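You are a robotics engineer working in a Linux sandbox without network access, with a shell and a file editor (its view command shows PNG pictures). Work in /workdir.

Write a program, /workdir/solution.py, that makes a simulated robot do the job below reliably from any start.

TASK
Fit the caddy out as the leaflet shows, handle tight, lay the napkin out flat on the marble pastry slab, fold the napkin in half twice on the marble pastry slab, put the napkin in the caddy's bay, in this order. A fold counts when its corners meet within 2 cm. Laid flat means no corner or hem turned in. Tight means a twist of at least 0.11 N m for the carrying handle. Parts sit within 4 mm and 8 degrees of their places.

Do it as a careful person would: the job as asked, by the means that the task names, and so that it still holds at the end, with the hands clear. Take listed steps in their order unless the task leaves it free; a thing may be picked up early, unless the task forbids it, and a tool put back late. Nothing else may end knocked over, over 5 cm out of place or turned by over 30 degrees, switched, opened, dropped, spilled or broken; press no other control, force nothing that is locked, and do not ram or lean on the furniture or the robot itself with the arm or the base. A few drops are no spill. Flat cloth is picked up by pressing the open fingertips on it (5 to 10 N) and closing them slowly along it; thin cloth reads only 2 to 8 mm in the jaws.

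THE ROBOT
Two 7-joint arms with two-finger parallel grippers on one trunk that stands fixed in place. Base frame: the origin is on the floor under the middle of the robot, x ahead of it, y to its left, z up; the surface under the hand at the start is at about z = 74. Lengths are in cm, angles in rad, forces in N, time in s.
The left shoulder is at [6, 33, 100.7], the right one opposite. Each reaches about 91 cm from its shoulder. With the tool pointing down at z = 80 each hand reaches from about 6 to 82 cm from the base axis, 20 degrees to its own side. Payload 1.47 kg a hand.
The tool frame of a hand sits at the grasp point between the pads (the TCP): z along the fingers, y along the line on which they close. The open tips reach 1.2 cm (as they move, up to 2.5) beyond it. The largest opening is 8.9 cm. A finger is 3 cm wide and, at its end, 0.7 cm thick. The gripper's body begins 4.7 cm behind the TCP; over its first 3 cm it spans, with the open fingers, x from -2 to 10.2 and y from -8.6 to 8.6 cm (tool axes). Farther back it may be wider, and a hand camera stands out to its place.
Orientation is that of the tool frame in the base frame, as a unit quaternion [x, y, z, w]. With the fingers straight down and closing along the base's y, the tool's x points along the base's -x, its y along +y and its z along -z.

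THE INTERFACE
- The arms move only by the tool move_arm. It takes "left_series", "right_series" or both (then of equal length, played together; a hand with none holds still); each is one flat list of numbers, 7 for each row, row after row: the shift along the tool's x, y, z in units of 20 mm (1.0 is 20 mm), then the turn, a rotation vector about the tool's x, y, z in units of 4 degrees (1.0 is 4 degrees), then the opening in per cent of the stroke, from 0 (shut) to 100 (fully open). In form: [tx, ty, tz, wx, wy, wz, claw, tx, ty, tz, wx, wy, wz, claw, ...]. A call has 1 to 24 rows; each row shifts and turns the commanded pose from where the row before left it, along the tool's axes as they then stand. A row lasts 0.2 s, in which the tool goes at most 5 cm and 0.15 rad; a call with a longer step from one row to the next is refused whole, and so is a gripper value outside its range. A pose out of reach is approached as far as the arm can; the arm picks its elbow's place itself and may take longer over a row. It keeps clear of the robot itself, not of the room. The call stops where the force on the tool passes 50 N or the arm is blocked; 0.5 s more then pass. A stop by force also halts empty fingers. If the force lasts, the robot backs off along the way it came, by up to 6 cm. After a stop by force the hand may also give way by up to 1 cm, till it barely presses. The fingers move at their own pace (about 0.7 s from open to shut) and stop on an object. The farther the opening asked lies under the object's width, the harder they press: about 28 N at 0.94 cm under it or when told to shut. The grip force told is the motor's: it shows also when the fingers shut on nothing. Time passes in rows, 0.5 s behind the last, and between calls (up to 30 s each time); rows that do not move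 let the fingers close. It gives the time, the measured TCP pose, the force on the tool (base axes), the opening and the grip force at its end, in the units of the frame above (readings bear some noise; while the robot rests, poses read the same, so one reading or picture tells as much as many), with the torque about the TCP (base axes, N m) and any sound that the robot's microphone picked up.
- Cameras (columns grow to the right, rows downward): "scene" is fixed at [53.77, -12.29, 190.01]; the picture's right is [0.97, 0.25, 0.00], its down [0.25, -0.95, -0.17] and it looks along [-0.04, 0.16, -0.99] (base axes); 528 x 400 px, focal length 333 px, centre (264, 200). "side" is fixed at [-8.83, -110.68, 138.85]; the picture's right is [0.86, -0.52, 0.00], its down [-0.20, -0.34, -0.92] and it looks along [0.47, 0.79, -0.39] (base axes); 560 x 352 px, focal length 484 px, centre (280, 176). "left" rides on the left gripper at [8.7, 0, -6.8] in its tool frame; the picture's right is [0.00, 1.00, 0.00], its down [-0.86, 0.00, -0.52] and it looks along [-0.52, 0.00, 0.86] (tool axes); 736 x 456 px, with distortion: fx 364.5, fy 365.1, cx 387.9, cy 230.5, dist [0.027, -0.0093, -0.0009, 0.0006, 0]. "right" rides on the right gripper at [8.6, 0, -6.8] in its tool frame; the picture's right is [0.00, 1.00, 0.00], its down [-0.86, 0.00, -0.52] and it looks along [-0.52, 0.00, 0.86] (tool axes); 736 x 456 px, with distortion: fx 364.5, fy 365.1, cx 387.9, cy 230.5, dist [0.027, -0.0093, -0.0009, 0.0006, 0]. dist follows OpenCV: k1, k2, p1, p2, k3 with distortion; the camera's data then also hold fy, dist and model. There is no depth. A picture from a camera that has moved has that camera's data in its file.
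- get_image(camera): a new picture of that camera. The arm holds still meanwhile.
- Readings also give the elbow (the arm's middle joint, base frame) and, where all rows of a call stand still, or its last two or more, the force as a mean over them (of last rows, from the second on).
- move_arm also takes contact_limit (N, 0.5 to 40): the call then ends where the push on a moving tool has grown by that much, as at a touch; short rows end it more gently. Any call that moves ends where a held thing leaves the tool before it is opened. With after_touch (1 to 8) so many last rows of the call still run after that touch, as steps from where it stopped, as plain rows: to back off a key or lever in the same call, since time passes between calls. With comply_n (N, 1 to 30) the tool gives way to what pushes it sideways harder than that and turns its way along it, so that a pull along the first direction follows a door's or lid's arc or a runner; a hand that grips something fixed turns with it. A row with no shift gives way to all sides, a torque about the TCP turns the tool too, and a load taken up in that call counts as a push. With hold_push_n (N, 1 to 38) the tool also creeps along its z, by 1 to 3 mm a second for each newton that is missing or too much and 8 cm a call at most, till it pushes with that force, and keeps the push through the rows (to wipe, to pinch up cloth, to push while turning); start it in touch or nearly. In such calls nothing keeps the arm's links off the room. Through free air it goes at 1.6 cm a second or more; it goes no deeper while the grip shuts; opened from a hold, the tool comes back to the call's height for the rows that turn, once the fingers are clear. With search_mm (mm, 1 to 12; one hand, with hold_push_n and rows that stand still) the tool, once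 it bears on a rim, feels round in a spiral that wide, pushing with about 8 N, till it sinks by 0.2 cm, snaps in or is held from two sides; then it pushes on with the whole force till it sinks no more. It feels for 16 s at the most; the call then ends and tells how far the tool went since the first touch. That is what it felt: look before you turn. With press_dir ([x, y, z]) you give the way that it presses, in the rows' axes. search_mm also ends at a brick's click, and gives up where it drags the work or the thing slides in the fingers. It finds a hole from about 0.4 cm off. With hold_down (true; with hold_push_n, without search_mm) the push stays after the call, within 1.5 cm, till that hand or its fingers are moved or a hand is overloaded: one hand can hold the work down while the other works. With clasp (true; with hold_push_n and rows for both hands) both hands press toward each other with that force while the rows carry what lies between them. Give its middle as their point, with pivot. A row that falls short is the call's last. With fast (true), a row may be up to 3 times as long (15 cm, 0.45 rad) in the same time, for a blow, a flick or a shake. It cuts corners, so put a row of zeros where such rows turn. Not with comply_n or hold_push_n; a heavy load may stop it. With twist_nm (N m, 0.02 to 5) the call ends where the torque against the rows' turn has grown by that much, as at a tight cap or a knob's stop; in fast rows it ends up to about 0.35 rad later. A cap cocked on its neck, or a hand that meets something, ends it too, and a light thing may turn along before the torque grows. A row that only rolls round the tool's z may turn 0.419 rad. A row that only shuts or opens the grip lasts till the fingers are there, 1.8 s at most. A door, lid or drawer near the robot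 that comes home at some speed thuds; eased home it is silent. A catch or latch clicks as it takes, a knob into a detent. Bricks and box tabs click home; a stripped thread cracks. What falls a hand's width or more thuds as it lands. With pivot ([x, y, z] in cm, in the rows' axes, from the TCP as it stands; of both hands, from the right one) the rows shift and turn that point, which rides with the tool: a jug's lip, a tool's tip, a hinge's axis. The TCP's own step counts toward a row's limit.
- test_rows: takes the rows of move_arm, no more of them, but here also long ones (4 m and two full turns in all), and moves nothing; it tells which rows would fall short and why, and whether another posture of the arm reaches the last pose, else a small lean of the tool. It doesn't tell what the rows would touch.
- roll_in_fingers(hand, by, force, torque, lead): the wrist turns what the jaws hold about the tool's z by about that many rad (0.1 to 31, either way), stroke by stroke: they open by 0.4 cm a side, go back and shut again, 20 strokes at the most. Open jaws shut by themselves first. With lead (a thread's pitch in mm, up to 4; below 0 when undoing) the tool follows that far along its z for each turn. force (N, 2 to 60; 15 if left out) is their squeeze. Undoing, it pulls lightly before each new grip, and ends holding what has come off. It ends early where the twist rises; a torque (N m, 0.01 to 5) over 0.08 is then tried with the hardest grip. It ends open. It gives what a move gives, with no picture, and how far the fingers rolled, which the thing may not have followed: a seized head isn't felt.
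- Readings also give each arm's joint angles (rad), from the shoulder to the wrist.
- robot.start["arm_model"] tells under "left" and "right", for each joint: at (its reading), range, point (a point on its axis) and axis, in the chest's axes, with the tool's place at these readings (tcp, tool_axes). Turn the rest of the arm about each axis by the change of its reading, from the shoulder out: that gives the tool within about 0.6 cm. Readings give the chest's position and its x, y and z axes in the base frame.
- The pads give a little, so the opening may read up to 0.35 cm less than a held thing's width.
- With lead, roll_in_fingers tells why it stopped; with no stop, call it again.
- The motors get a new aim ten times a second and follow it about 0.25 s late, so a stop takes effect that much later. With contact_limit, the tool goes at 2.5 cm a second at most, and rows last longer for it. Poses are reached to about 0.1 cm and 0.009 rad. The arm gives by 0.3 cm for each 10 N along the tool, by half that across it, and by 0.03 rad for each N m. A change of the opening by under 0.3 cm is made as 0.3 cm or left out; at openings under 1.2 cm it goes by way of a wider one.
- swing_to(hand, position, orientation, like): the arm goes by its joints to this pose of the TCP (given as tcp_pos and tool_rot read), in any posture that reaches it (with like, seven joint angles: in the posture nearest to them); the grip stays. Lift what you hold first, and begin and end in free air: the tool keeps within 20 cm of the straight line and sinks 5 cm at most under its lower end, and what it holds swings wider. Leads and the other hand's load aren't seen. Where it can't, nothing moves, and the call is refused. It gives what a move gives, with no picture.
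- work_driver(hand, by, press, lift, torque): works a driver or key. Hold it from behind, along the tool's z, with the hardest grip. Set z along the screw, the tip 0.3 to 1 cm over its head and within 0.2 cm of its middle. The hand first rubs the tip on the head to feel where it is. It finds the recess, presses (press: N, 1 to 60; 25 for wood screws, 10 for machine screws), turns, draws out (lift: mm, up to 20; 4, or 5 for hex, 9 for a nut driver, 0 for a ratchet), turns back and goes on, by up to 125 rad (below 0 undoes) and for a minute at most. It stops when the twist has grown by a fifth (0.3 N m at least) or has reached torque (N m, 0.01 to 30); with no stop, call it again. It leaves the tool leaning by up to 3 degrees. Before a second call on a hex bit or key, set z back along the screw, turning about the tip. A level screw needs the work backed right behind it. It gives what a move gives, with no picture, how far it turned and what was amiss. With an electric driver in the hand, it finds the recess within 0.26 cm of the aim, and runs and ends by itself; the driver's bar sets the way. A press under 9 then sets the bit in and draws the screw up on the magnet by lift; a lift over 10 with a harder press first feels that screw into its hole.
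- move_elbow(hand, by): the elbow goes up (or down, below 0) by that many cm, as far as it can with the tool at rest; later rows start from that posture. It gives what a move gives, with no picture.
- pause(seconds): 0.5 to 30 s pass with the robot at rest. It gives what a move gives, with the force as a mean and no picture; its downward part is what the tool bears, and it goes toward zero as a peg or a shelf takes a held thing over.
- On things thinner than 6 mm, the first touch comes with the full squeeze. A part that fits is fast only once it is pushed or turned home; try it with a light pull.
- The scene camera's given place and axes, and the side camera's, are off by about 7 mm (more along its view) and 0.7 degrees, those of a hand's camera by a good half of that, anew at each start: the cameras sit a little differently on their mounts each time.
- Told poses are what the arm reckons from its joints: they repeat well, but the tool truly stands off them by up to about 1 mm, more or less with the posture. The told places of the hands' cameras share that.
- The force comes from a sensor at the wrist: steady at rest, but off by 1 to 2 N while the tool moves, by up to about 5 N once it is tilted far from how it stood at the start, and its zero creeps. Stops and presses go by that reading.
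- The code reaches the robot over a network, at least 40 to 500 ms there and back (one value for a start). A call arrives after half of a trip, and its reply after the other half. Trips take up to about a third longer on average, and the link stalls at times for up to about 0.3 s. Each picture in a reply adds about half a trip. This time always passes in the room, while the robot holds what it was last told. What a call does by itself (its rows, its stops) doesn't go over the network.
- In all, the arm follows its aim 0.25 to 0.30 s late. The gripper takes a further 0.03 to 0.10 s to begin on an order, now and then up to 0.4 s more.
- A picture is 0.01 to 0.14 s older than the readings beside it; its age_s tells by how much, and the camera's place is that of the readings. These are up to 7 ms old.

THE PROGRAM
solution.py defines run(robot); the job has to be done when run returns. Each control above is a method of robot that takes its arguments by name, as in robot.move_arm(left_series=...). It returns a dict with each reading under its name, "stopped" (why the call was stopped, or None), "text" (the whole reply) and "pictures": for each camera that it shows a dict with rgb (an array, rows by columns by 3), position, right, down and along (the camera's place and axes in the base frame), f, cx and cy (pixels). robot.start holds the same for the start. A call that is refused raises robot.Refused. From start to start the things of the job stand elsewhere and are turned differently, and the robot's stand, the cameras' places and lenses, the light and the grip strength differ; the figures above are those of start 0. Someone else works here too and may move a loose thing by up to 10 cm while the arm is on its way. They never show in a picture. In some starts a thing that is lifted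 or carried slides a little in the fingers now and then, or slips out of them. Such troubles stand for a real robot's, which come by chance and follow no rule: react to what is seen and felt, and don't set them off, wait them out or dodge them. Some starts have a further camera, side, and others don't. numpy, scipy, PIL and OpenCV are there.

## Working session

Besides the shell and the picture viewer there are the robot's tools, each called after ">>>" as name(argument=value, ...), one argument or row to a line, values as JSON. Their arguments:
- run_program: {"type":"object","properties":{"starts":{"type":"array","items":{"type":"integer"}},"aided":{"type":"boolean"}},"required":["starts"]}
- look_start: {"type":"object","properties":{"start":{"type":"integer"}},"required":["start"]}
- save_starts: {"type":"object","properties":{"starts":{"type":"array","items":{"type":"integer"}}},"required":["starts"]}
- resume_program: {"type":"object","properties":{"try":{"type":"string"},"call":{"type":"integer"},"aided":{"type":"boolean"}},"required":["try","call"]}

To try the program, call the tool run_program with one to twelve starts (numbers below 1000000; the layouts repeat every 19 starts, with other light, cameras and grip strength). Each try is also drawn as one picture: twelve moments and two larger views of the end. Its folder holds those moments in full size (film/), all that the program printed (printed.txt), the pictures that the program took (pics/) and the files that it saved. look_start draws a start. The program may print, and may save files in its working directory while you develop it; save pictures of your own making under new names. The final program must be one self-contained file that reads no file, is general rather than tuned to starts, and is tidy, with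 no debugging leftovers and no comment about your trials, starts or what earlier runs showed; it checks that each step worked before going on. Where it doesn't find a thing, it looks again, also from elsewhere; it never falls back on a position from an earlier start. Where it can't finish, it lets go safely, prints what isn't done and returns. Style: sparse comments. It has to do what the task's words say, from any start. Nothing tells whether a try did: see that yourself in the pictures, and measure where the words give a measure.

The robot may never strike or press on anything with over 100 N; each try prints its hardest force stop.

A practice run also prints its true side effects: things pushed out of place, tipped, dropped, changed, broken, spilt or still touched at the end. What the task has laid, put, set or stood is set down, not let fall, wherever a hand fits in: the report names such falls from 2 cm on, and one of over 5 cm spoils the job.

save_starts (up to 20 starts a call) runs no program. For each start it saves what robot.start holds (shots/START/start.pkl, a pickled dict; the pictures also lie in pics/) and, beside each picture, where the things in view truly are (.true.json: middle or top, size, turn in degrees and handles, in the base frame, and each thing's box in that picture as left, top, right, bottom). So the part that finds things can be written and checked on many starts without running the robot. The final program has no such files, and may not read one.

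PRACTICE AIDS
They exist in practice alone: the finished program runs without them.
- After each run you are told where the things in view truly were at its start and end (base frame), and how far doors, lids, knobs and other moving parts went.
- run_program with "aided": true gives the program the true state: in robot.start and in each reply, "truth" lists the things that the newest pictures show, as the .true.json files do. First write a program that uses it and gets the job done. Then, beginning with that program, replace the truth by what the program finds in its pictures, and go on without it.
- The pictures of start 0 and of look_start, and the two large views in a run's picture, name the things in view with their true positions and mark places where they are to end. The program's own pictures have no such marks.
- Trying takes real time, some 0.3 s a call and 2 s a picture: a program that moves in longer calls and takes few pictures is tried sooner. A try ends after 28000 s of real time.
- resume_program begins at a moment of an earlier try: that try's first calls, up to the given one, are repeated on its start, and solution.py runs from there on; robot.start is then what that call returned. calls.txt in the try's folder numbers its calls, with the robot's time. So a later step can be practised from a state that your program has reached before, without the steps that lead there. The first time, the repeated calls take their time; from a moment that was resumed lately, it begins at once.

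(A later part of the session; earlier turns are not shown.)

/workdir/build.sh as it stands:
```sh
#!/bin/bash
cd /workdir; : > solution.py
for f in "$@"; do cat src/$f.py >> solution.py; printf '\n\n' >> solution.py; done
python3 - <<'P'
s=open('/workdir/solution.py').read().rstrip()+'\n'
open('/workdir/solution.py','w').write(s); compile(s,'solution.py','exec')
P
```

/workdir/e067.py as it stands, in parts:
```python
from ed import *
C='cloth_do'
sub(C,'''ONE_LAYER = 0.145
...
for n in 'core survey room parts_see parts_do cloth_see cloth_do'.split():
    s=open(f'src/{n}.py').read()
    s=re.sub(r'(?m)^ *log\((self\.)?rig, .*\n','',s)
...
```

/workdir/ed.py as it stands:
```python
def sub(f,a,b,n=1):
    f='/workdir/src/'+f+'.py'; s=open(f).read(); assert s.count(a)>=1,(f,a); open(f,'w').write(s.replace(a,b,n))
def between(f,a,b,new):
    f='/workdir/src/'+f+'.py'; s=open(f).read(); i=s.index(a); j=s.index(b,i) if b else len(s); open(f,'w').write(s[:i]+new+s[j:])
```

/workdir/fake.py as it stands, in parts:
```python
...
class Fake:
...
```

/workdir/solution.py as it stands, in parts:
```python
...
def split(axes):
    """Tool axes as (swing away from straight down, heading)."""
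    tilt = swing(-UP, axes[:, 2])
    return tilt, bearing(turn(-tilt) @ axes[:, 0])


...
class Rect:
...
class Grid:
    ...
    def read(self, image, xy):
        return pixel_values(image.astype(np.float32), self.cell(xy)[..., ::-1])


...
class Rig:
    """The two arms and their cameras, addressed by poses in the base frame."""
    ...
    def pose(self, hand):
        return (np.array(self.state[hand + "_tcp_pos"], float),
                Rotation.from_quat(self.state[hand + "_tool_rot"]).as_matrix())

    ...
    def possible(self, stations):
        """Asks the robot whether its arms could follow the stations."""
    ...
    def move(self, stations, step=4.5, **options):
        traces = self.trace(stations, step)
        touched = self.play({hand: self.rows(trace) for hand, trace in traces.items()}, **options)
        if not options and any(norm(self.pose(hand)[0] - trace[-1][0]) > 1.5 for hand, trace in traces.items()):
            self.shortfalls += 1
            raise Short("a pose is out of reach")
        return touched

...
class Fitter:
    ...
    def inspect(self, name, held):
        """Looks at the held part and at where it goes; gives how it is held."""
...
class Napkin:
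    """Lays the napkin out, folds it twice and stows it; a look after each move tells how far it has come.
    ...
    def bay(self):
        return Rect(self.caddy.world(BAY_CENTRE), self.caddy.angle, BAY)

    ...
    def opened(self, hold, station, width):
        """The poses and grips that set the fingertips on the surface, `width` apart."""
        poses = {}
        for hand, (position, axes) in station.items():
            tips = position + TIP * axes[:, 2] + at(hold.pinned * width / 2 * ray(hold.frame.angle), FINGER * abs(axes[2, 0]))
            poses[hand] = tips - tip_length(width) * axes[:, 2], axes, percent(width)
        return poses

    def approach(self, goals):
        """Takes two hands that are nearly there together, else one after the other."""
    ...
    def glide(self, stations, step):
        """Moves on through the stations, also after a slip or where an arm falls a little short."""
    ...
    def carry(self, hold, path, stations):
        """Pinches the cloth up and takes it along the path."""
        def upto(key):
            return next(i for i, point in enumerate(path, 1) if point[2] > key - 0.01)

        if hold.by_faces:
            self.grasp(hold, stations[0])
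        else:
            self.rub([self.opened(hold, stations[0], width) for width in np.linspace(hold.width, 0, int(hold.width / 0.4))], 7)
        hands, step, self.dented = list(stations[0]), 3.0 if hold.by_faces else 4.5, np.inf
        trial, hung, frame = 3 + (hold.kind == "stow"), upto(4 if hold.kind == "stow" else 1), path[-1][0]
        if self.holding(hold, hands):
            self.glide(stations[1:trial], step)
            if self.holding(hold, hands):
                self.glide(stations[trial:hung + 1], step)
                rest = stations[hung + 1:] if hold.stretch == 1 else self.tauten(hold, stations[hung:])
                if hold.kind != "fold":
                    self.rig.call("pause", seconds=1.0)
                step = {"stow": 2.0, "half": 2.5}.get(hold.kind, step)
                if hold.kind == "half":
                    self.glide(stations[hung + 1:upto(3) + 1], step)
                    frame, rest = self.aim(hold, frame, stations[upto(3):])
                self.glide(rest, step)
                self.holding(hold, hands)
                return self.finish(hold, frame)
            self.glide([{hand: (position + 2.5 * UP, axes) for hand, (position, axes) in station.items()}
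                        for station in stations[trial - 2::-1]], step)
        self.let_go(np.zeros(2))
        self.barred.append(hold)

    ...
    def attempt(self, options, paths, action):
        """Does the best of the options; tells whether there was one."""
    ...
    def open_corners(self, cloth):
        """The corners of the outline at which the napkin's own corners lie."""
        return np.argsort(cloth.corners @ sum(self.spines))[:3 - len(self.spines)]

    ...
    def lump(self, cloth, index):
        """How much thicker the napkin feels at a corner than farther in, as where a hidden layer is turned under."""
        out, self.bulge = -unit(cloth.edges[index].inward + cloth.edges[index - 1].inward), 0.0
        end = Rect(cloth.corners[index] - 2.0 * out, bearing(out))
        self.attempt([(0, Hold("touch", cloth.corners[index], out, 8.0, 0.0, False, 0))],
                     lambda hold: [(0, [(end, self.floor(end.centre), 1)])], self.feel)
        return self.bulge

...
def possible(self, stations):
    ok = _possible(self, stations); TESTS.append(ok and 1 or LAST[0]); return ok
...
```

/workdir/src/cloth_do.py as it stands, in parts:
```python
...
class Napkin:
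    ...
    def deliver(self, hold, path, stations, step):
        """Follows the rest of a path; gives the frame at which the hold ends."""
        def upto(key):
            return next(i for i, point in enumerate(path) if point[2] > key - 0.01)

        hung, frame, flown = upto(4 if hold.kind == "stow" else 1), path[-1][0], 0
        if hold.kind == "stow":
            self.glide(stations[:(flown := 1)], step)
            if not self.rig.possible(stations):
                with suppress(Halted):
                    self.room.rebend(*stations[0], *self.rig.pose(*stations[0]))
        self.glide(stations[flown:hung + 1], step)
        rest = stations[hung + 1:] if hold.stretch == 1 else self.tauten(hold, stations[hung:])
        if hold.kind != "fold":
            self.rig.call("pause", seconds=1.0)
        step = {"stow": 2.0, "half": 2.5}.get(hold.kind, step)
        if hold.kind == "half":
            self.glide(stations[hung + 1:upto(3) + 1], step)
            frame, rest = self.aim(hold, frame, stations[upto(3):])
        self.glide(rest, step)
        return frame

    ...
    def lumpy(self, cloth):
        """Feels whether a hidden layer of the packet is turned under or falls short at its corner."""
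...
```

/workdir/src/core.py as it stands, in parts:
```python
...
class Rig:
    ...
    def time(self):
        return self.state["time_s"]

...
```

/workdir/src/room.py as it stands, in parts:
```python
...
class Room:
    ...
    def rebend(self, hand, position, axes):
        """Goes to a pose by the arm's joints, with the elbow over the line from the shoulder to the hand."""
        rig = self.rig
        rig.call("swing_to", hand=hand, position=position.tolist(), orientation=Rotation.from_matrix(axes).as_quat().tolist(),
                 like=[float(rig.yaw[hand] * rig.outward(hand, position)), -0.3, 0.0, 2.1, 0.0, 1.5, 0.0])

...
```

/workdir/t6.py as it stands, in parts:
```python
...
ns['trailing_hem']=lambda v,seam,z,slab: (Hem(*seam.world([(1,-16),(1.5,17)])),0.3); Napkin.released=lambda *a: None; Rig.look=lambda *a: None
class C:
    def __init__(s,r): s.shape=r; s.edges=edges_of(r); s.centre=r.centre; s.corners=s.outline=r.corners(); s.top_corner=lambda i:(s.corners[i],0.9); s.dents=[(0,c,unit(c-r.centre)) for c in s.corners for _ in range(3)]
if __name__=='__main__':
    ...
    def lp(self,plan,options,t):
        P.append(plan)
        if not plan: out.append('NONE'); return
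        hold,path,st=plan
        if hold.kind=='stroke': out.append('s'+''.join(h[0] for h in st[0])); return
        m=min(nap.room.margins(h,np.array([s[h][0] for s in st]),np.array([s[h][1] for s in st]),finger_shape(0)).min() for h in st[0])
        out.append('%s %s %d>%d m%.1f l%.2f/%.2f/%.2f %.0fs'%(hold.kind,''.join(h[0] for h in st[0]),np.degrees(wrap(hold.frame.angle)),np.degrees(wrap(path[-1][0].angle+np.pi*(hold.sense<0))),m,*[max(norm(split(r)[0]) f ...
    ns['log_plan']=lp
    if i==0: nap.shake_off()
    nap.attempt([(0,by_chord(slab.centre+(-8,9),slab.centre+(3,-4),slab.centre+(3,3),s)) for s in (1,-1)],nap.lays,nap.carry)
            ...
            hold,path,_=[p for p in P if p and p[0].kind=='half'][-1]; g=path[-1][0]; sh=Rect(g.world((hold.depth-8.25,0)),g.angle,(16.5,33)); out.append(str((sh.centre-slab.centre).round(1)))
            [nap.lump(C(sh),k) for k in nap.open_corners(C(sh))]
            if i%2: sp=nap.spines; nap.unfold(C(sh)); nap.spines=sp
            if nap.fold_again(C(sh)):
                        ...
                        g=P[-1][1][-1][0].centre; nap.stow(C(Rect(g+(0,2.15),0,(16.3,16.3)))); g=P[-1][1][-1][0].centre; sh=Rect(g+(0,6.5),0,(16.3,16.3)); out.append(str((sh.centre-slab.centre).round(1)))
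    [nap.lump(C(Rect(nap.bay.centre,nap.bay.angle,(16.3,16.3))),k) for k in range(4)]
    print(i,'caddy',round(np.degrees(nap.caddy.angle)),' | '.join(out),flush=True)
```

```bash
cd /workdir; cat > e067b.py <<'E'
from ed import *
import re
for n in 'survey parts_see'.split():
    s=open(f'src/{n}.py').read(); open(f'src/{n}.py','w').write(re.sub(r'(?m)^ *find_\w+\.info = .*\n','',s))
C='cloth_do'
between(C,'        hung, frame, flown =','        rest = stations[hung + 1:] if','''        hung, frame = upto(4 if hold.kind == "stow" else 1), path[-1][0]
        if hold.kind == "stow":
            (hand,) = stations[0]
            self.glide(stations[:1], step)
            if not self.rig.possible(stations):
                with suppress(Halted):
                    self.room.rebend(hand, *self.rig.pose(hand))
        self.glide(stations[:hung + 1], step)
''')
E
python e067b.py; echo './build.sh core survey room parts_see parts_do cloth_see cloth_do main' > final.sh; chmod +x final.sh; ./final.sh; python -m pyflakes solution.py 2>&1 | head; wc solution.py; cat t5.py | head -30
python - <<'E'
s=open('/workdir/t6.py').read()
s=s.replace("    ns['log_plan']=lp\n","""    def attempt(self,options,paths,action):
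        t=time.process_time(); ok=_attempt(self,options,paths,lambda *plan:(lp(self,plan,options,t),action(*plan)))
        if not ok: lp(self,(),options,t)
        return ok
    Napkin.attempt=attempt
""").replace("class C:","_attempt=Napkin.attempt; Rig.report=lambda *a: None\nclass C:").replace("[nap.lump(C(sh),k) for k in nap.open_corners(C(sh))]\n            if i%2","if i%2").replace("[nap.lump(C(sh),k) for k in nap.open_corners(C(sh))]","nap.lumpy(C(sh))").replace("    [nap.lump(C(Rect(nap.bay.centre,nap.bay.angle,(16.3,16.3))),k) for k in range(4)]","    if len(nap.spines)==2: nap.lumpy(C(Rect(nap.bay.centre,nap.bay.angle,(16.3,16.3))))")
open('/workdir/t6.py','w').write(s)
E
(python t6.py 0 3 5 10 > /tmp/o1 2>&1 & python t6.py 15 6 12 11 > /tmp/o2 2>&1; wait); cat /tmp/o1 /tmp/o2 | cut -c1-700
```

```text
python3.13: No module named pyflakes
  2628  16928 140943 solution.py
import sys,os,time; from tr import *; from fake import Fake
src=open('solution.py').read(); os.chdir('/tmp'); ns={}; exec(compile(src,'solution.py','exec'),ns); globals().update(ns); os.chdir('/workdir')
TN={'handle':'carrying handle','lid':'mustard pot lid'}
for i in map(int,sys.argv[1:]):
    T=truth(i); rob=Fake(start(i)); rig=Rig(rob); room=Room(rig); ns['LOG']=open(os.devnull,'w'); slab=Rect(T['marble pastry slab']['top'],0,SLAB)
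    L=T.get('caddy leaflet')
    if L:
        for level in range(1,5): room.add(f"leaflet {level}", Rect(L['centre'], np.radians(L['yaw']+90), (LEAFLET[0] * (1.25 - level / 4), LEAFLET[1])), 74+ LEAFLET_HEIGHT * level / 4, 0.3)
    rig.move([{h:rig.parked(h) for h in HANDS}])
    f=Fitter.__new__(Fitter); f.rig,f.room,f.slab,f.hand,f.places,f.seated,f.top=rig,room,slab,'left',{},set(),76.8; c=T['table caddy']; f.note_caddy(Rect(c['centre'],np.radians(c['yaw']),CADDY))
    for n,sh in SHAPES.items():
        o=T.get(TN.get(n,n))
        if o is None: continue
        t=np.radians(o['tilt']); ax=np.array([0,np.sin(t),np.cos(t)]) if i!=18 else np.array([np.sin(t),0,np.cos(t)]); f.note(n,Place(np.array(o['centre'])-ax*sh.height/2,ax))
    out=[]; t0=time.time()
    for n in list(f.places):
        p=f.places[n]; rob.thick=0
        try: pose,op=f.grasp(n,p,COCKS)[2:]
        except Failed as e: out.append(str(e)); continue
        gm=room.margins('left',pose[0][None],pose[1][None],finger_shape(op),[n])[0]
        room.reach('left',(pose[0]+6*UP,pose[1]),grip=percent(op)); rob.thick=GRASPS[n][1]; rig.go('left',(*pose,0)); held=f.held(p); _,m,q=f.setting(n,held,f.seat(n).foot,f.top)
        tr=[]; _go=rig.go; rig.go=lambda h,*w,**k:(tr.extend(w),_go(h,*w,**k))[1]
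        f.carry(n,held,(q[0]+3.7*UP,q[1])); rig.go=_go; rig.go('left',q); f.seated.add(n); f.note(n,f.seat(n)); rig.go('left',(q[0]+6*UP,))
        out.append('%s l%.0f g%.1f o%.1f m%.1f up%.0f'%(n[:3],np.degrees(norm(split(pose[1])[0])),gm,op-GRASPS[n][1],m,tr[0][0][2]-pose[0][2]))
    print(i,' | '.join(out),'cpu%.1f'%(time.time()-t0))
Traceback (most recent call last):
  File "/workdir/t6.py", line 44, in <module>
    sh=Rect(sh.centre+(0,8.25),0,(16.5,16.5)); nap.lumpy(C(sh))
                                               ~~~~~~~~~^^^^^^^
  File "solution.py", line 2541, in lumpy
    (index,), self.bulge = self.open_corners(cloth), None
    ^^^^^^^^
ValueError: too many values to unpack (expected 1)
Traceback (most recent call last):
  File "/workdir/t6.py", line 40, in <module>
    if i%2: sp=nap.spines; nap.unfold(C(sh)); nap.spines=sp
                           ~~~~~~~~~~^^^^^^^
  File "solution.py", line 2517, in unfold
    self.spread(cloth, options)
    ~~~~~~~~~~~^^^^^^^^^^^^^^^^
  File "solution.py", line 2392, in spread
    if not self.attempt(self.weighed(cloth, options, (not turned) * min(self.idle, 4)), self.lays, self.carry):
                        ~~~~~~~~~~~~^^^^^^^^^^^^^^^^^^^^^^^^^^^^^^^^^^^^^^^^^^^^^^^^^^
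  File "solution.py", line 2380, in weighed
    lacking = HEAPED < cloth.area / SIDE ** 2 < 0.93
                       ^^^^^^^^^^
AttributeError: 'C' object has no attribute 'area'
```

```bash
cd /workdir; python - <<'E'
s=open('/workdir/t6.py').read()
s=s.replace("s.shape=r;","s.shape=r; s.area=np.prod(r.size); s.hems=[];").replace("class C:","""def _grasp(self,hold,station):
    (hand,)=station; self.approach({hand:self.opened(hold,station,hold.width)[hand]}); self.rig.move([{hand:self.opened(hold,station,0)[hand]}])
Napkin.grasp=_grasp
FLIP=[0]
def _test(s,**k):
    import inspect
    return dict(text='fall short' if inspect.stack()[2].function=='deliver' else 'ok')
Fake.test_rows=_test; Fake.swing_to=lambda s,**k:(print('swing',np.round(k['position']),np.round(k['like'],1)),s.out())[1]
class C:""")
open('/workdir/t6.py','w').write(s)
E
cat > lint.py <<'E'
import ast,builtins,re,symtable
src=open('solution.py').read(); tree=ast.parse(src); top=symtable.symtable(src,'s','exec'); g={s.get_name() for s in top.get_symbols() if s.is_assigned() or s.is_imported() or s.is_namespace()}
def walk(t):
    for s in t.get_symbols():
        if s.is_global() and s.is_referenced() and s.get_name() not in g and not hasattr(builtins,s.get_name()): print('undefined',t.get_name(),s.get_name())
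        if t.get_type()=='function' and s.is_local() and not s.is_referenced() and s.get_name() not in('_','.0','self') and not any(s.get_name() in [x.get_name() for x in c.get_symbols()] for c in t.get_children()): print('unused local',t.get_name(),s.get_name())
    for c in t.get_children(): walk(c)
walk(top)
names=set(g)|{n.name for n in ast.walk(tree) if isinstance(n,ast.FunctionDef)}
for n in sorted(names):
    if len(re.findall(r'\b'+n+r'\b',src))<2 and not n.startswith('__'): print('unused',n)
stores={n.attr for n in ast.walk(tree) if isinstance(n,ast.Attribute) and isinstance(n.ctx,ast.Store)}; loads={n.attr for n in ast.walk(tree) if isinstance(n,ast.Attribute) and isinstance(n.ctx,ast.Load)}
print('attrs never read',stores-loads)
own={n.attr for n in ast.walk(tree) if isinstance(n,ast.Attribute) and isinstance(n.ctx,ast.Load) and ast.unparse(n.value) in('self','rig','self.rig','room','self.room','self.fitter','fitter','cloth','hold')}
print('attrs never set',own-stores-names)
print('long lines',sum(len(l)>132 for l in src.split('\n')),max(map(len,src.split('\n'))))
E
python lint.py; (python t6.py 0 3 5 10 > /tmp/o1 2>&1 & python t6.py 15 6 12 11 > /tmp/o2 2>&1; wait); cat /tmp/o1 /tmp/o2 | cut -c1-800
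```

```text
unused local __init__ half
unused local __init__ tip
unused local __init__ side
unused local __init__ chest
unused local __init__ model
unused local play first
unused local go hand
unused local lines pitch
unused local lambda eye
unused local lambda eye
unused local finger_shape tip
unused local survey shift
unused local survey spots
unused local caddy_edges eye
unused local fit_caddy views
unused local fit_caddy table
unused local fit_caddy leeway
unused local __init__ inner
unused local __init__ outer
unused local __init__ z
unused local __init__ r
unused local __init__ rim
unused local hulls grow
unused local hulls ring
unused local settle views
unused local settle spread
unused local settle sunk
unused local masked but
unused local masked far
unused local find_caddy first
unused local study out
unused local carry held
unused local misplaced place
unused local shape axis
unused local tips outline_at
unused local tips grain
unused local outline_at offset
unused local by_stroke place
unused local by_stroke out
unused local by_stroke bite
unused local by_stroke beyond
unused local by_stroke span
unused local widened by
unused local widened first
unused local widened second
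unused local hung_up height
unused local hung_up over
unused local hung_up shift
unused local hung_up spin
unused local along goal
unused local drawn_out slope
unused local arc shift
unused local arc spin
unused local trailing source
unused local trailing floor
unused local trailing start
unused local trailing end
unused local leaving way
unused local leaving ahead
unused local leaving up
unused local leaving grip
unused local press part
unused local grasp touched
unused local stroke path
unused local feel path
unused local tauten taut
unused local tauten gained
unused local bring_round top
unused local bring_round hull
unused local weighed spread
unused local weighed lacking
unused local spread stuck
unused local paths path
unused local holds edge
unused local lambda edge
unused local unfold hem
unused local lambda hold
attrs never read {'z'}
attrs never set {'append'}
long lines 6 146
swing [ 48. -33. 109.] [-0.  -0.3  0.   2.1  0.   1.5  0. ]
0 caddy -173 chord rl -139>-180 m6.0 l0.12/0.22/0.12 2s | hem lr 5>-180 m3.5 l0.03/0.22/0.00 2s | srl | [-1.5  0.5] | half lr 0>0 m2.9 l0.03/0.00/0.00 0s | slr | [-2. -2.] | slide r 0>0 m7.0 l0.01/0.01/0.01 0s | fold r -90>90 m3.6 l1.20/0.17/0.60 0s | touch r 45>45 m7.0 l0.01/0.01/0.01 0s | slide r 0>0 m7.0 l0.01/0.01/0.01 0s | stow r -90>-173 m3.5 l1.20/0.56/0.50 0s | [-6.4 45.5] | touch r -38>-38 m0.8 l0.00/0.00/0.00 0s
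swing [ 48. -43. 109.] [-0.2 -0.3  0.   2.1  0.   1.5  0. ]
3 caddy -173 chord rl -139>-180 m6.0 l0.12/0.39/0.12 2s | hem rl -174>-180 m3.5 l0.02/0.30/0.00 2s | srl | [-3.5  2.5] | half rl -180>-180 m3.3 l0.02/0.12/0.00 0s | srl | [-6.  0.] | hem rl -180>-180 m5.9 l0.01/0.30/0.00 0s | srl | slide r 0>0 m7.0 l0.01/0.01/0.01 0s | fold r -90>90 m3.6 l1.20/0.17/0.60 0s | touch r 135>135 m7.0 l0.00/0.00/0.00 0s | slide r 0>0 m7.0 l0.01/0.01/0.01 0s | stow r -90>6 m4.8 l1.20/0.00/0.31 0s | [-4.  47.1] | touch r -128>-128 m1.1 l0.01/0.01/0.01 0s
swing [ 50. -33.  99.] [-0.  -0.3  0.   2.1  0.   1.5  0. ]
5 caddy -91 chord rl -139>-180 m6.0 l0.12/0.30/0.12 3s | hem lr 5>-180 m4.2 l0.12/0.30/0.00 2s | srl | [-3.5  2.5] | half lr 0>0 m2.0 l0.36/0.00/0.00 0s | slr | [-10.   0.] | hem lr 0>90 m5.1 l0.01/0.49/0.16 0s | slr | slide r 0>0 m7.0 l0.01/0.01/0.01 0s | fold r -90>90 m3.6 l1.20/0.17/0.60 0s | touch r 45>45 m7.0 l0.01/0.01/0.01 0s | slide r 0>0 m7.0 l0.01/0.01/0.01 0s | stow r -90>-91 m2.6 l1.20/0.56/0.50 0s | [-6.9 39.7] | touch l 44>44 m0.8 l0.00/0.00/0.00 0s
swing [ 48. -43.  99.] [-0.2 -0.3  0.   2.1  0.   1.5  0. ]
10 caddy 20 chord rl -139>-165 m2.4 l0.12/0.27/0.10 2s | hem rl -174>-180 m2.8 l0.02/0.30/0.00 1s | srl | [-3.5 -2.5] | half rl -180>-180 m3.4 l0.02/0.18/0.00 0s | srl | [ 2. -2.] | slide r 0>0 m7.0 l0.01/0.01/0.01 0s | fold r -90>90 m3.6 l1.20/0.17/0.60 0s | touch r 135>135 m7.0 l0.00/0.00/0.00 0s | slide r 0>0 m7.0 l0.01/0.01/0.01 0s | stow r -90>19 m5.1 l1.20/0.00/0.19 0s | [ 2.2 40.6] | touch l 155>155 m0.8 l0.01/0.01/0.01 0s
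swing [ 50. -38.  99.] [-0.1 -0.3  0.   2.1  0.   1.5  0. ]
15 caddy 94 chord rl -139>-180 m4.8 l0.12/0.30/0.12 2s | hem rl -174>-180 m2.6 l0.02/0.30/0.00 1s | srl | [-3.5  0.5] | half rl -180>-180 m3.8 l0.02/0.10/0.00 0s | srl | [-10.  -2.] | hem rl -180>-180 m1.4 l0.01/0.30/0.00 0s | srl | slide r 0>0 m7.0 l0.01/0.01/0.01 0s | fold r -90>90 m3.6 l1.20/0.17/0.60 0s | touch r 135>135 m7.0 l0.00/0.00/0.00 0s | slide r 0>0 m7.0 l0.01/0.01/0.01 0s | stow r -90>94 m4.5 l1.20/0.00/0.38 0s | [-3.5 46.9] | touch r -131>-131 m0.8 l0.01/0.01/0.01 0s
swing [ 46. -33.  99.] [-0.  -0.3  0.   2.1  0.   1.5  0. ]
6 caddy -86 chord rl -139>-180 m6.0 l0.12/0.27/0.10 2s | hem rl -84>-90 m6.8 l0.12/0.07/0.12 2s | srl | [-3.5  2.5] | half rl -90>-180 m3.0 l0.12/0.00/0.00 0s | srl | [ 2. -2.] | slide r 0>0 m7.0 l0.01/0.01/0.01 0s | fold r -90>90 m3.6 l1.20/0.17/0.60 0s | touch r 135>135 m7.0 l0.00/0.00/0.00 0s | slide r 0>0 m7.0 l0.01/0.01/0.01 0s | stow r -90>94 m5.0 l1.20/0.00/0.26 0s | [-8.3 52.5] | touch r -131>-131 m2.2 l0.01/0.01/0.01 0s
swing [ 46. -28.  99.] [ 0.1 -0.3  0.   2.1  0.   1.5  0. ]
12 caddy -80 chord rl -139>-180 m3.5 l0.12/0.13/0.12 3s | hem lr 5>-180 m6.1 l0.03/0.13/0.00 2s | srl | [0.5 0.5] | half lr 0>0 m3.7 l0.03/0.00/0.00 0s | slr | [2. 0.] | slide r 0>0 m7.0 l0.01/0.01/0.01 0s | fold r -90>90 m3.6 l1.20/0.17/0.60 0s | touch r 45>45 m7.0 l0.01/0.01/0.01 0s | slide r 0>0 m7.0 l0.01/0.01/0.01 0s | stow r -90>99 m4.9 l1.20/0.00/0.30 0s | [-7.8 49.6] | touch l -35>-35 m1.0 l0.01/0.01/0.01 0s
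swing [ 48. -43.  99.] [-0.2 -0.3  0.   2.1  0.   1.5  0. ]
11 caddy -94 chord rl -139>-180 m4.5 l0.12/0.30/0.12 3s | hem rl -174>-180 m6.9 l0.02/0.30/0.00 2s | srl | [-3.5  2.5] | half rl -180>-180 m6.9 l0.02/0.12/0.00 0s | srl | [-6.  0.] | hem rl -180>-180 m7.0 l0.01/0.30/0.00 0s | srl | slide r 0>0 m7.0 l0.01/0.01/0.01 0s | fold r -90>90 m3.6 l1.20/0.17/0.60 0s | touch r 135>135 m7.0 l0.00/0.00/0.00 0s | slide r 0>0 m7.0 l0.01/0.01/0.01 0s | stow r -90>85 m4.9 l1.20/0.00/0.29 0s | [-8.6 52.5] | touch r -139>-139 m2.2 l0.01/0.01/0.01 0s
```

```bash
cd /workdir; grep -n "touched" src/cloth_do.py | head; cat final.sh; wc -l solution.py; python lint.py 2>&1 | tail -20
```

```text
425:        touched = rig.go(hand, (position - (GAP + 0.8) * out,), step=0.2, contact_limit=3)
./build.sh core survey room parts_see parts_do cloth_see cloth_do main
2628 solution.py
unused local leaving grip
unused local press part
unused local grasp touched
unused local stroke path
unused local feel path
unused local tauten taut
unused local tauten gained
unused local bring_round top
unused local bring_round hull
unused local weighed spread
unused local weighed lacking
unused local spread stuck
unused local paths path
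unused local holds edge
unused local lambda edge
unused local unfold hem
unused local lambda hold
attrs never read {'z'}
attrs never set {'append'}
long lines 6 146
```

```bash
cd /workdir; sed -n 412,440p src/cloth_do.py; sed -i '425s/touched = rig.go/rig.go/' src/cloth_do.py; ./final.sh; python lint.py | tail -4; python -c "import ast;ast.parse(open('solution.py').read());print('ok')"; grep -n "PATIENCE" solution.py; timeout 200 python t6.py 4 2>&1 | tail -15; cp solution.py sol_A.py
```

```text
            with suppress(Slipped):
                rig.play({hand: rig.rows([station[hand] for station in part]) for hand in first}, hold_push_n=force)

    def rub(self, stations, force):
        self.approach({hand: (position + 3 * UP, axes, grip) for hand, (position, axes, grip) in stations[0].items()})
        self.press(stations, force)

    def grasp(self, hold, station):
        """Feels for the table's side with the lower finger, and shuts the fingers on the cloth's faces."""
        rig, (hand,), out = self.rig, station, at(ray(hold.frame.angle), 0)
        position, axes, grip = self.opened(hold, station, hold.width)[hand]
        self.approach({hand: (position + 6 * out, axes, grip)})
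        rig.go(hand, (position + 0.5 * out,), step=1.5)
        touched = rig.go(hand, (position - (GAP + 0.8) * out,), step=0.2, contact_limit=3)
        side = (rig.pose(hand)[0] - position) @ out + GAP
        self.room.brink = Rect(self.room.brink.world((side, 0)), self.room.brink.angle)
        if abs(side) > 0.6:
            rig.go(hand, (position + 6 * out,), step=1.5)
            raise Halted("the table's side is elsewhere")
        poses = [self.opened(hold, station, width)[hand] for width in np.linspace(hold.width, 0, 8)]
        self.glide([{hand: (position + (side - 0.25 * ramp(i, 7, 2)) * out, axes, grip)}
                    for i, (position, axes, grip) in enumerate(poses[:1] + poses + poses[-1:] * 2)], 2)

    def lift_off(self, hands):
        self.glide([{hand: (self.rig.pose(hand)[0] + 4 * UP,) for hand in hands}], 2)

    def stroke(self, hold, path, stations):
        """Pins the cloth with one finger while the other sweeps outward over it."""
        self.rub([self.opened(hold, stations[0], width) for width in np.linspace(0, hold.width, int(hold.width / 0.5))], 5)
unused local lambda hold
attrs never read {'z'}
attrs never set {'append'}
long lines 6 146
ok
1787:PATIENCE = 2250
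2571:        self.checked = self.sound or self.rig.time > PATIENCE - 150 * (1 + stage)
2599:        while self.rig.time < PATIENCE + 150 * len(self.spines):
swing [ 48. -43.  99.] [-0.2 -0.3  0.   2.1  0.   1.5  0. ]
4 caddy 1 chord rl -139>-180 m6.0 l0.12/0.30/0.12 2s | hem rl -174>-180 m3.4 l0.02/0.30/0.00 2s | srl | [-3.5  2.5] | half rl -180>-180 m3.2 l0.02/0.12/0.00 0s | srl | [-6. -2.] | slide r 0>0 m7.0 l0.01/0.01/0.01 0s | fold r -90>90 m3.6 l1.20/0.17/0.60 0s | touch r 135>135 m7.0 l0.00/0.00/0.00 0s | slide r 0>0 m7.0 l0.01/0.01/0.01 0s | stow r -90>0 m4.9 l1.20/0.00/0.29 0s | [ 3.1 39.8] | touch r -134>-134 m2.2 l0.01/0.01/0.01 0s
```

>>> run_program(
  starts=[1013,1014,1015,1016,1017,1018,1019,1020,1021,1022,1023,1024],
)

```text
start 1013: the program ran to its end; ended at 2440 s after 1087 calls; force stops 0; side effects: none; picture: runs/067_start1013/film.png
truly, at the start (base frame, cm): table caddy middle [39.5, 20.5, 75.9], turned -86.0 degrees; salt shaker middle [25.7, 38.1, 78.3], turned 51.0 degrees; pepper shaker middle [26.6, 52.4, 75.7], turned -176.0 degrees; toothpick holder middle [34.7, 38.2, 78.1], turned -86.0 degrees; mustard pot middle [38.2, 46.3, 77.1], turned -132.0 degrees; mustard pot lid middle [49.2, 38.1, 76.3], turned 11.0 degrees; carrying handle middle [48.2, 45.9, 81.1], turned -86.0 degrees; napkin middle [59.1, -28.3, 75.9], its own corners [[54.6, -34.2, 74.1], [52.8, -23.2, 74.2], [69.7, -22.3, 74.1], [70.1, -37.4, 74.1]], 26% lying open; marble pastry slab top [44.5, -19.5, 74.0], turned 90.0 degrees; caddy's bay top [36.6, 20.3, 75.6], turned -86.0 degrees; small maple board middle [39.0, 28.0, 74.5], turned -86.0 degrees; handle block middle [48.2, 45.9, 75.8], turned -86.0 degrees; caddy leaflet middle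 [70.1, 19.2, 87.3], turned -93.0 degrees
truly, at the end (base frame, cm): table caddy middle [39.9, 20.7, 75.9], turned -86.0 degrees; salt shaker middle [50.5, 31.4, 78.9], turned 38.0 degrees; pepper shaker middle [50.7, 26.7, 78.9], turned 5.0 degrees; toothpick holder middle [51.3, 17.6, 78.7], turned 116.0 degrees; mustard pot middle [51.8, 12.1, 77.7], turned -177.0 degrees; mustard pot lid middle [51.8, 12.1, 80.5], turned -19.0 degrees; carrying handle middle [51.1, 21.9, 81.3], turned -124.0 degrees; napkin middle [44.7, -6.1, 75.7], its own corners [[53.8, -6.1, 74.5], [46.5, -2.5, 74.1], [50.2, -1.9, 74.3], [50.6, -10.5, 74.9]], 16% lying open; marble pastry slab top [44.5, -19.5, 74.0], turned 90.0 degrees; caddy's bay top [37.0, 20.5, 75.6], turned -86.0 degrees; handle block middle [48.3, 45.9, 75.8], turned -86.0 degrees; small maple board middle [39.1, 28.0, 74.5], turned -86.0 degrees
86 s: next move: stroke
1423 s: the napkin shows 101% of its area, folds: 0
1423 s: next move: half
1469 s: next move: stroke
1500 s: the napkin shows 51% of its area, folds: 1
1500 s: the corners seem to meet within 1.7 cm
1500 s: next move: stroke
1525 s: the napkin shows 50% of its area, folds: 1
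1525 s: the corners seem to meet within 1.7 cm
1525 s: next move: hem
1564 s: next move: stroke
1583 s: next move: stroke
1607 s: the napkin shows 90% of its area, folds: 0
1607 s: next move: hem
1631 s: the fingers missed the napkin
1643 s: the napkin shows 87% of its area, folds: 0
1643 s: next move: stroke
1664 s: next move: stroke
1686 s: next move: stroke
1710 s: the napkin shows 88% of its area, folds: 0
1710 s: next move: hem
1747 s: next move: stroke
1774 s: stopped in row 17 (right hand): the arm was blocked; the commanded pose is now the measured one
1784 s: the napkin shows 101% of its area, folds: 0
1784 s: next move: half
1814 s: the fingers missed the napkin
1823 s: the napkin shows 95% of its area, folds: 0
1823 s: next move: stroke
1838 s: next move: stroke
1850 s: next move: stroke
1872 s: the napkin shows 99% of its area, folds: 0
1872 s: next move: half
1920 s: next move: stroke
1942 s: the napkin shows 50% of its area, folds: 1
1942 s: the corners seem to meet within 1.7 cm
1942 s: next move: stroke
1960 s: the napkin shows 50% of its area, folds: 1
1960 s: the corners seem to meet within 1.9 cm
1960 s: next move: hem
1998 s: next move: stroke
2020 s: the napkin shows 43% of its area, folds: 0
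2020 s: next move: part
2069 s: the napkin shows 75% of its area, folds: 0
2069 s: next move: hem
2103 s: next move: stroke
2128 s: the napkin shows 101% of its area, folds: 0
2128 s: next move: half
2170 s: next move: stroke
2209 s: the napkin shows 50% of its area, folds: 1
2209 s: the corners seem to meet within 0.7 cm
2209 s: next move: slide
2232 s: the napkin shows 49% of its area, folds: 1
2232 s: next move: fold
2262 s: the napkin shows 26% of its area, folds: 2
2262 s: the corners seem to meet within 0.7 cm
2262 s: next move: touch
2281 s: the corner feels 0.7 mm thicker than the middle
2281 s: next move: slide
2303 s: the napkin shows 25% of its area, folds: 2
2313 s: next move: stow
2345 s: a pose is out of reach
2362 s: the napkin shows 17% of its area, folds: 0
2362 s: next move: chord
2412 s: a pose is out of reach
2431 s: stopped, as the napkin is not laid flat and folded; not done: lay out, fold and stow the napkin; look the caddy over

start 1014: the program ran to its end; ended at 423 s after 265 calls; force stops 0; side effects: none; picture: runs/067_start1014/film.png
truly, at the start (base frame, cm): table caddy middle [47.2, 14.4, 75.9], turned -84.0 degrees; salt shaker middle [34.3, 31.0, 78.3], turned -84.0 degrees; pepper shaker middle [30.7, 39.8, 78.3], turned -6.0 degrees; toothpick holder middle [41.7, 31.9, 78.1], turned -84.0 degrees; mustard pot middle [39.7, 43.3, 76.8], turned -59.0 degrees; mustard pot lid middle [47.3, 32.2, 76.3], turned 81.0 degrees; carrying handle middle [54.9, 40.1, 81.1], turned -84.0 degrees; napkin middle [62.0, -26.4, 75.8], its own corners [[63.5, -34.1, 74.1], [54.9, -27.7, 74.2], [68.2, -15.8, 74.1], [76.1, -28.1, 74.1]], 28% lying open; marble pastry slab top [49.5, -24.5, 74.0], turned 90.0 degrees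; caddy's bay top [44.4, 14.1, 75.6], turned -84.0 degrees; small maple board middle [46.4, 21.8, 74.5], turned -84.0 degrees; handle block middle [54.9, 40.1, 75.8], turned -84.0 degrees; caddy leaflet middle [78.4, 22.2, 87.3], turned -91.0 degrees
truly, at the end (base frame, cm): table caddy middle [47.3, 14.3, 75.9], turned -83.0 degrees; salt shaker middle [34.3, 31.0, 78.3], turned -84.0 degrees; pepper shaker middle [30.7, 39.8, 78.3], turned -6.0 degrees; toothpick holder middle [41.8, 31.9, 78.1], turned -84.0 degrees; mustard pot middle [39.8, 43.3, 76.8], turned -59.0 degrees; mustard pot lid middle [47.4, 32.2, 76.3], turned 81.0 degrees; carrying handle middle [57.5, 40.4, 76.9], turned -90.0 degrees; napkin middle [62.0, -26.4, 75.8], its own corners [[63.5, -34.1, 74.1], [54.9, -27.7, 74.2], [68.2, -15.8, 74.1], [76.1, -28.1, 74.1]], 28% lying open; marble pastry slab top [49.5, -24.5, 74.0], turned 90.0 degrees; caddy's bay top [44.5, 14.0, 75.6], turned -83.0 degrees; handle block middle [54.8, 40.1, 75.8], turned -84.0 degrees; small maple board middle [46.4, 21.8, 74.5], turned -84.0 degrees
258 s: the handle does not go in
418 s: stopped, as the handle was not found; not done: fit the caddy out; lay out, fold and stow the napkin; look the caddy over

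start 1015: the program ran to its end; ended at 992 s after 511 calls; force stops 0; side effects: none; picture: runs/067_start1015/film.png
truly, at the start (base frame, cm): table caddy middle [48.4, 14.5, 75.9], turned -90.0 degrees; salt shaker middle [34.9, 33.4, 78.3], turned 70.0 degrees; pepper shaker middle [35.2, 39.0, 78.3], turned -15.0 degrees; toothpick holder middle [44.8, 32.5, 78.1], turned -90.0 degrees; mustard pot middle [49.6, 41.0, 77.1], turned 70.0 degrees; mustard pot lid middle [52.8, 33.1, 76.3], turned -90.0 degrees; carrying handle middle [58.8, 39.3, 81.1], turned -90.0 degrees; napkin middle [73.9, -25.0, 75.8], its own corners [[74.3, -32.3, 74.1], [66.1, -25.9, 74.2], [80.7, -14.0, 74.1], [88.1, -28.7, 74.1]], 31% lying open; marble pastry slab top [54.5, -24.5, 74.0], turned 90.0 degrees; caddy's bay top [45.5, 14.5, 75.6], turned -90.0 degrees; small maple board middle [48.4, 22.0, 74.5], turned -90.0 degrees; handle block middle [58.8, 39.3, 75.8], turned -90.0 degrees; caddy leaflet middle [78.2, 26.8, 87.3], turned -84.0 degrees
truly, at the end (base frame, cm): table caddy middle [48.7, 14.7, 75.9], turned -90.0 degrees; salt shaker middle [59.9, 24.8, 78.9], turned 55.0 degrees; pepper shaker middle [60.1, 20.1, 78.9], turned 158.0 degrees; toothpick holder middle [60.0, 10.9, 78.7], turned 127.0 degrees; mustard pot middle [60.1, 5.4, 77.7], turned 11.0 degrees; mustard pot lid middle [60.1, 5.3, 80.5], turned -120.0 degrees; carrying handle middle [60.0, 15.2, 81.3], turned 52.0 degrees; napkin middle [46.0, 16.1, 75.9], its own corners [[38.8, 7.8, 75.7], [38.8, 7.5, 76.2], [39.3, 7.6, 75.9], [39.1, 7.3, 75.7]], 26% lying open; marble pastry slab top [54.5, -24.5, 74.0], turned 90.0 degrees; caddy's bay top [45.8, 14.7,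 75.6], turned -90.0 degrees; handle block middle [58.7, 39.3, 75.8], turned -90.0 degrees; small maple board middle [48.4, 22.0, 74.5], turned -90.0 degrees
162 s: the handle does not sit in its place
206 s: the handle is not tight
310 s: the handle is in its place
332 s: the salt shaker is in its place
359 s: the pepper shaker is in its place
397 s: the toothpick holder is in its place
420 s: the mustard pot is in its place
441 s: the lid is in its place
454 s: the napkin shows 31% of its area, folds: 0
454 s: next move: turn
484 s: the napkin shows 36% of its area, folds: 0
484 s: next move: chord
544 s: the napkin shows 73% of its area, folds: 0
544 s: next move: hem
578 s: next move: stroke
598 s: the napkin shows 90% of its area, folds: 0
598 s: next move: hem
627 s: next move: stroke
647 s: the napkin shows 89% of its area, folds: 0
647 s: next move: stroke
660 s: next move: stroke
675 s: next move: stroke
694 s: the napkin shows 98% of its area, folds: 0
694 s: next move: stroke
710 s: the napkin shows 98% of its area, folds: 0
710 s: next move: hem
741 s: next move: stroke
761 s: the napkin shows 100% of its area, folds: 0
761 s: next move: half
797 s: next move: stroke
821 s: the napkin shows 50% of its area, folds: 1
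821 s: the corners seem to meet within 0.8 cm
821 s: next move: slide
842 s: the napkin shows 49% of its area, folds: 1
842 s: next move: fold
878 s: the napkin shows 25% of its area, folds: 2
878 s: the corners seem to meet within 0.6 cm
878 s: next move: touch
893 s: the corner feels 0.7 mm thicker than the middle
893 s: next move: slide
912 s: the napkin shows 24% of its area, folds: 2
921 s: next move: stow
964 s: the napkin shows 26% of its area, folds: 2
964 s: the corners seem to meet within 0.7 cm
964 s: next move: touch
979 s: the corner feels 0.8 mm thicker than the middle
988 s: the job is done

start 1016: the program ran to its end; ended at 1018 s after 476 calls; force stops 0; side effects: none; picture: runs/067_start1016/film.png
truly, at the start (base frame, cm): table caddy middle [35.1, 9.3, 75.9], turned 0.0 degrees; salt shaker middle [25.7, 36.2, 78.3], turned -76.0 degrees; pepper shaker middle [42.1, 40.8, 78.3], turned 6.0 degrees; toothpick holder middle [34.5, 30.5, 78.1], turned 94.0 degrees; mustard pot middle [35.6, 40.7, 77.1], turned -106.0 degrees; mustard pot lid middle [45.7, 31.7, 76.3], turned 170.0 degrees; carrying handle middle [47.3, 38.5, 81.1], turned -92.0 degrees; napkin middle [63.8, -27.5, 76.0], its own corners [[59.7, -34.3, 74.1], [55.5, -25.1, 74.1], [72.1, -19.6, 74.1], [77.9, -32.3, 74.1]], 27% lying open; marble pastry slab top [44.5, -24.5, 74.0], turned 90.0 degrees; caddy's bay top [35.2, 6.4, 75.6], turned 0.0 degrees; small maple board middle [36.3, 21.6, 74.5], turned -92.0 degrees; handle block middle [47.3, 38.5, 75.8], turned -92.0 degrees; caddy leaflet middle [69.4, 9.3, 87.3], turned -88.0 degrees
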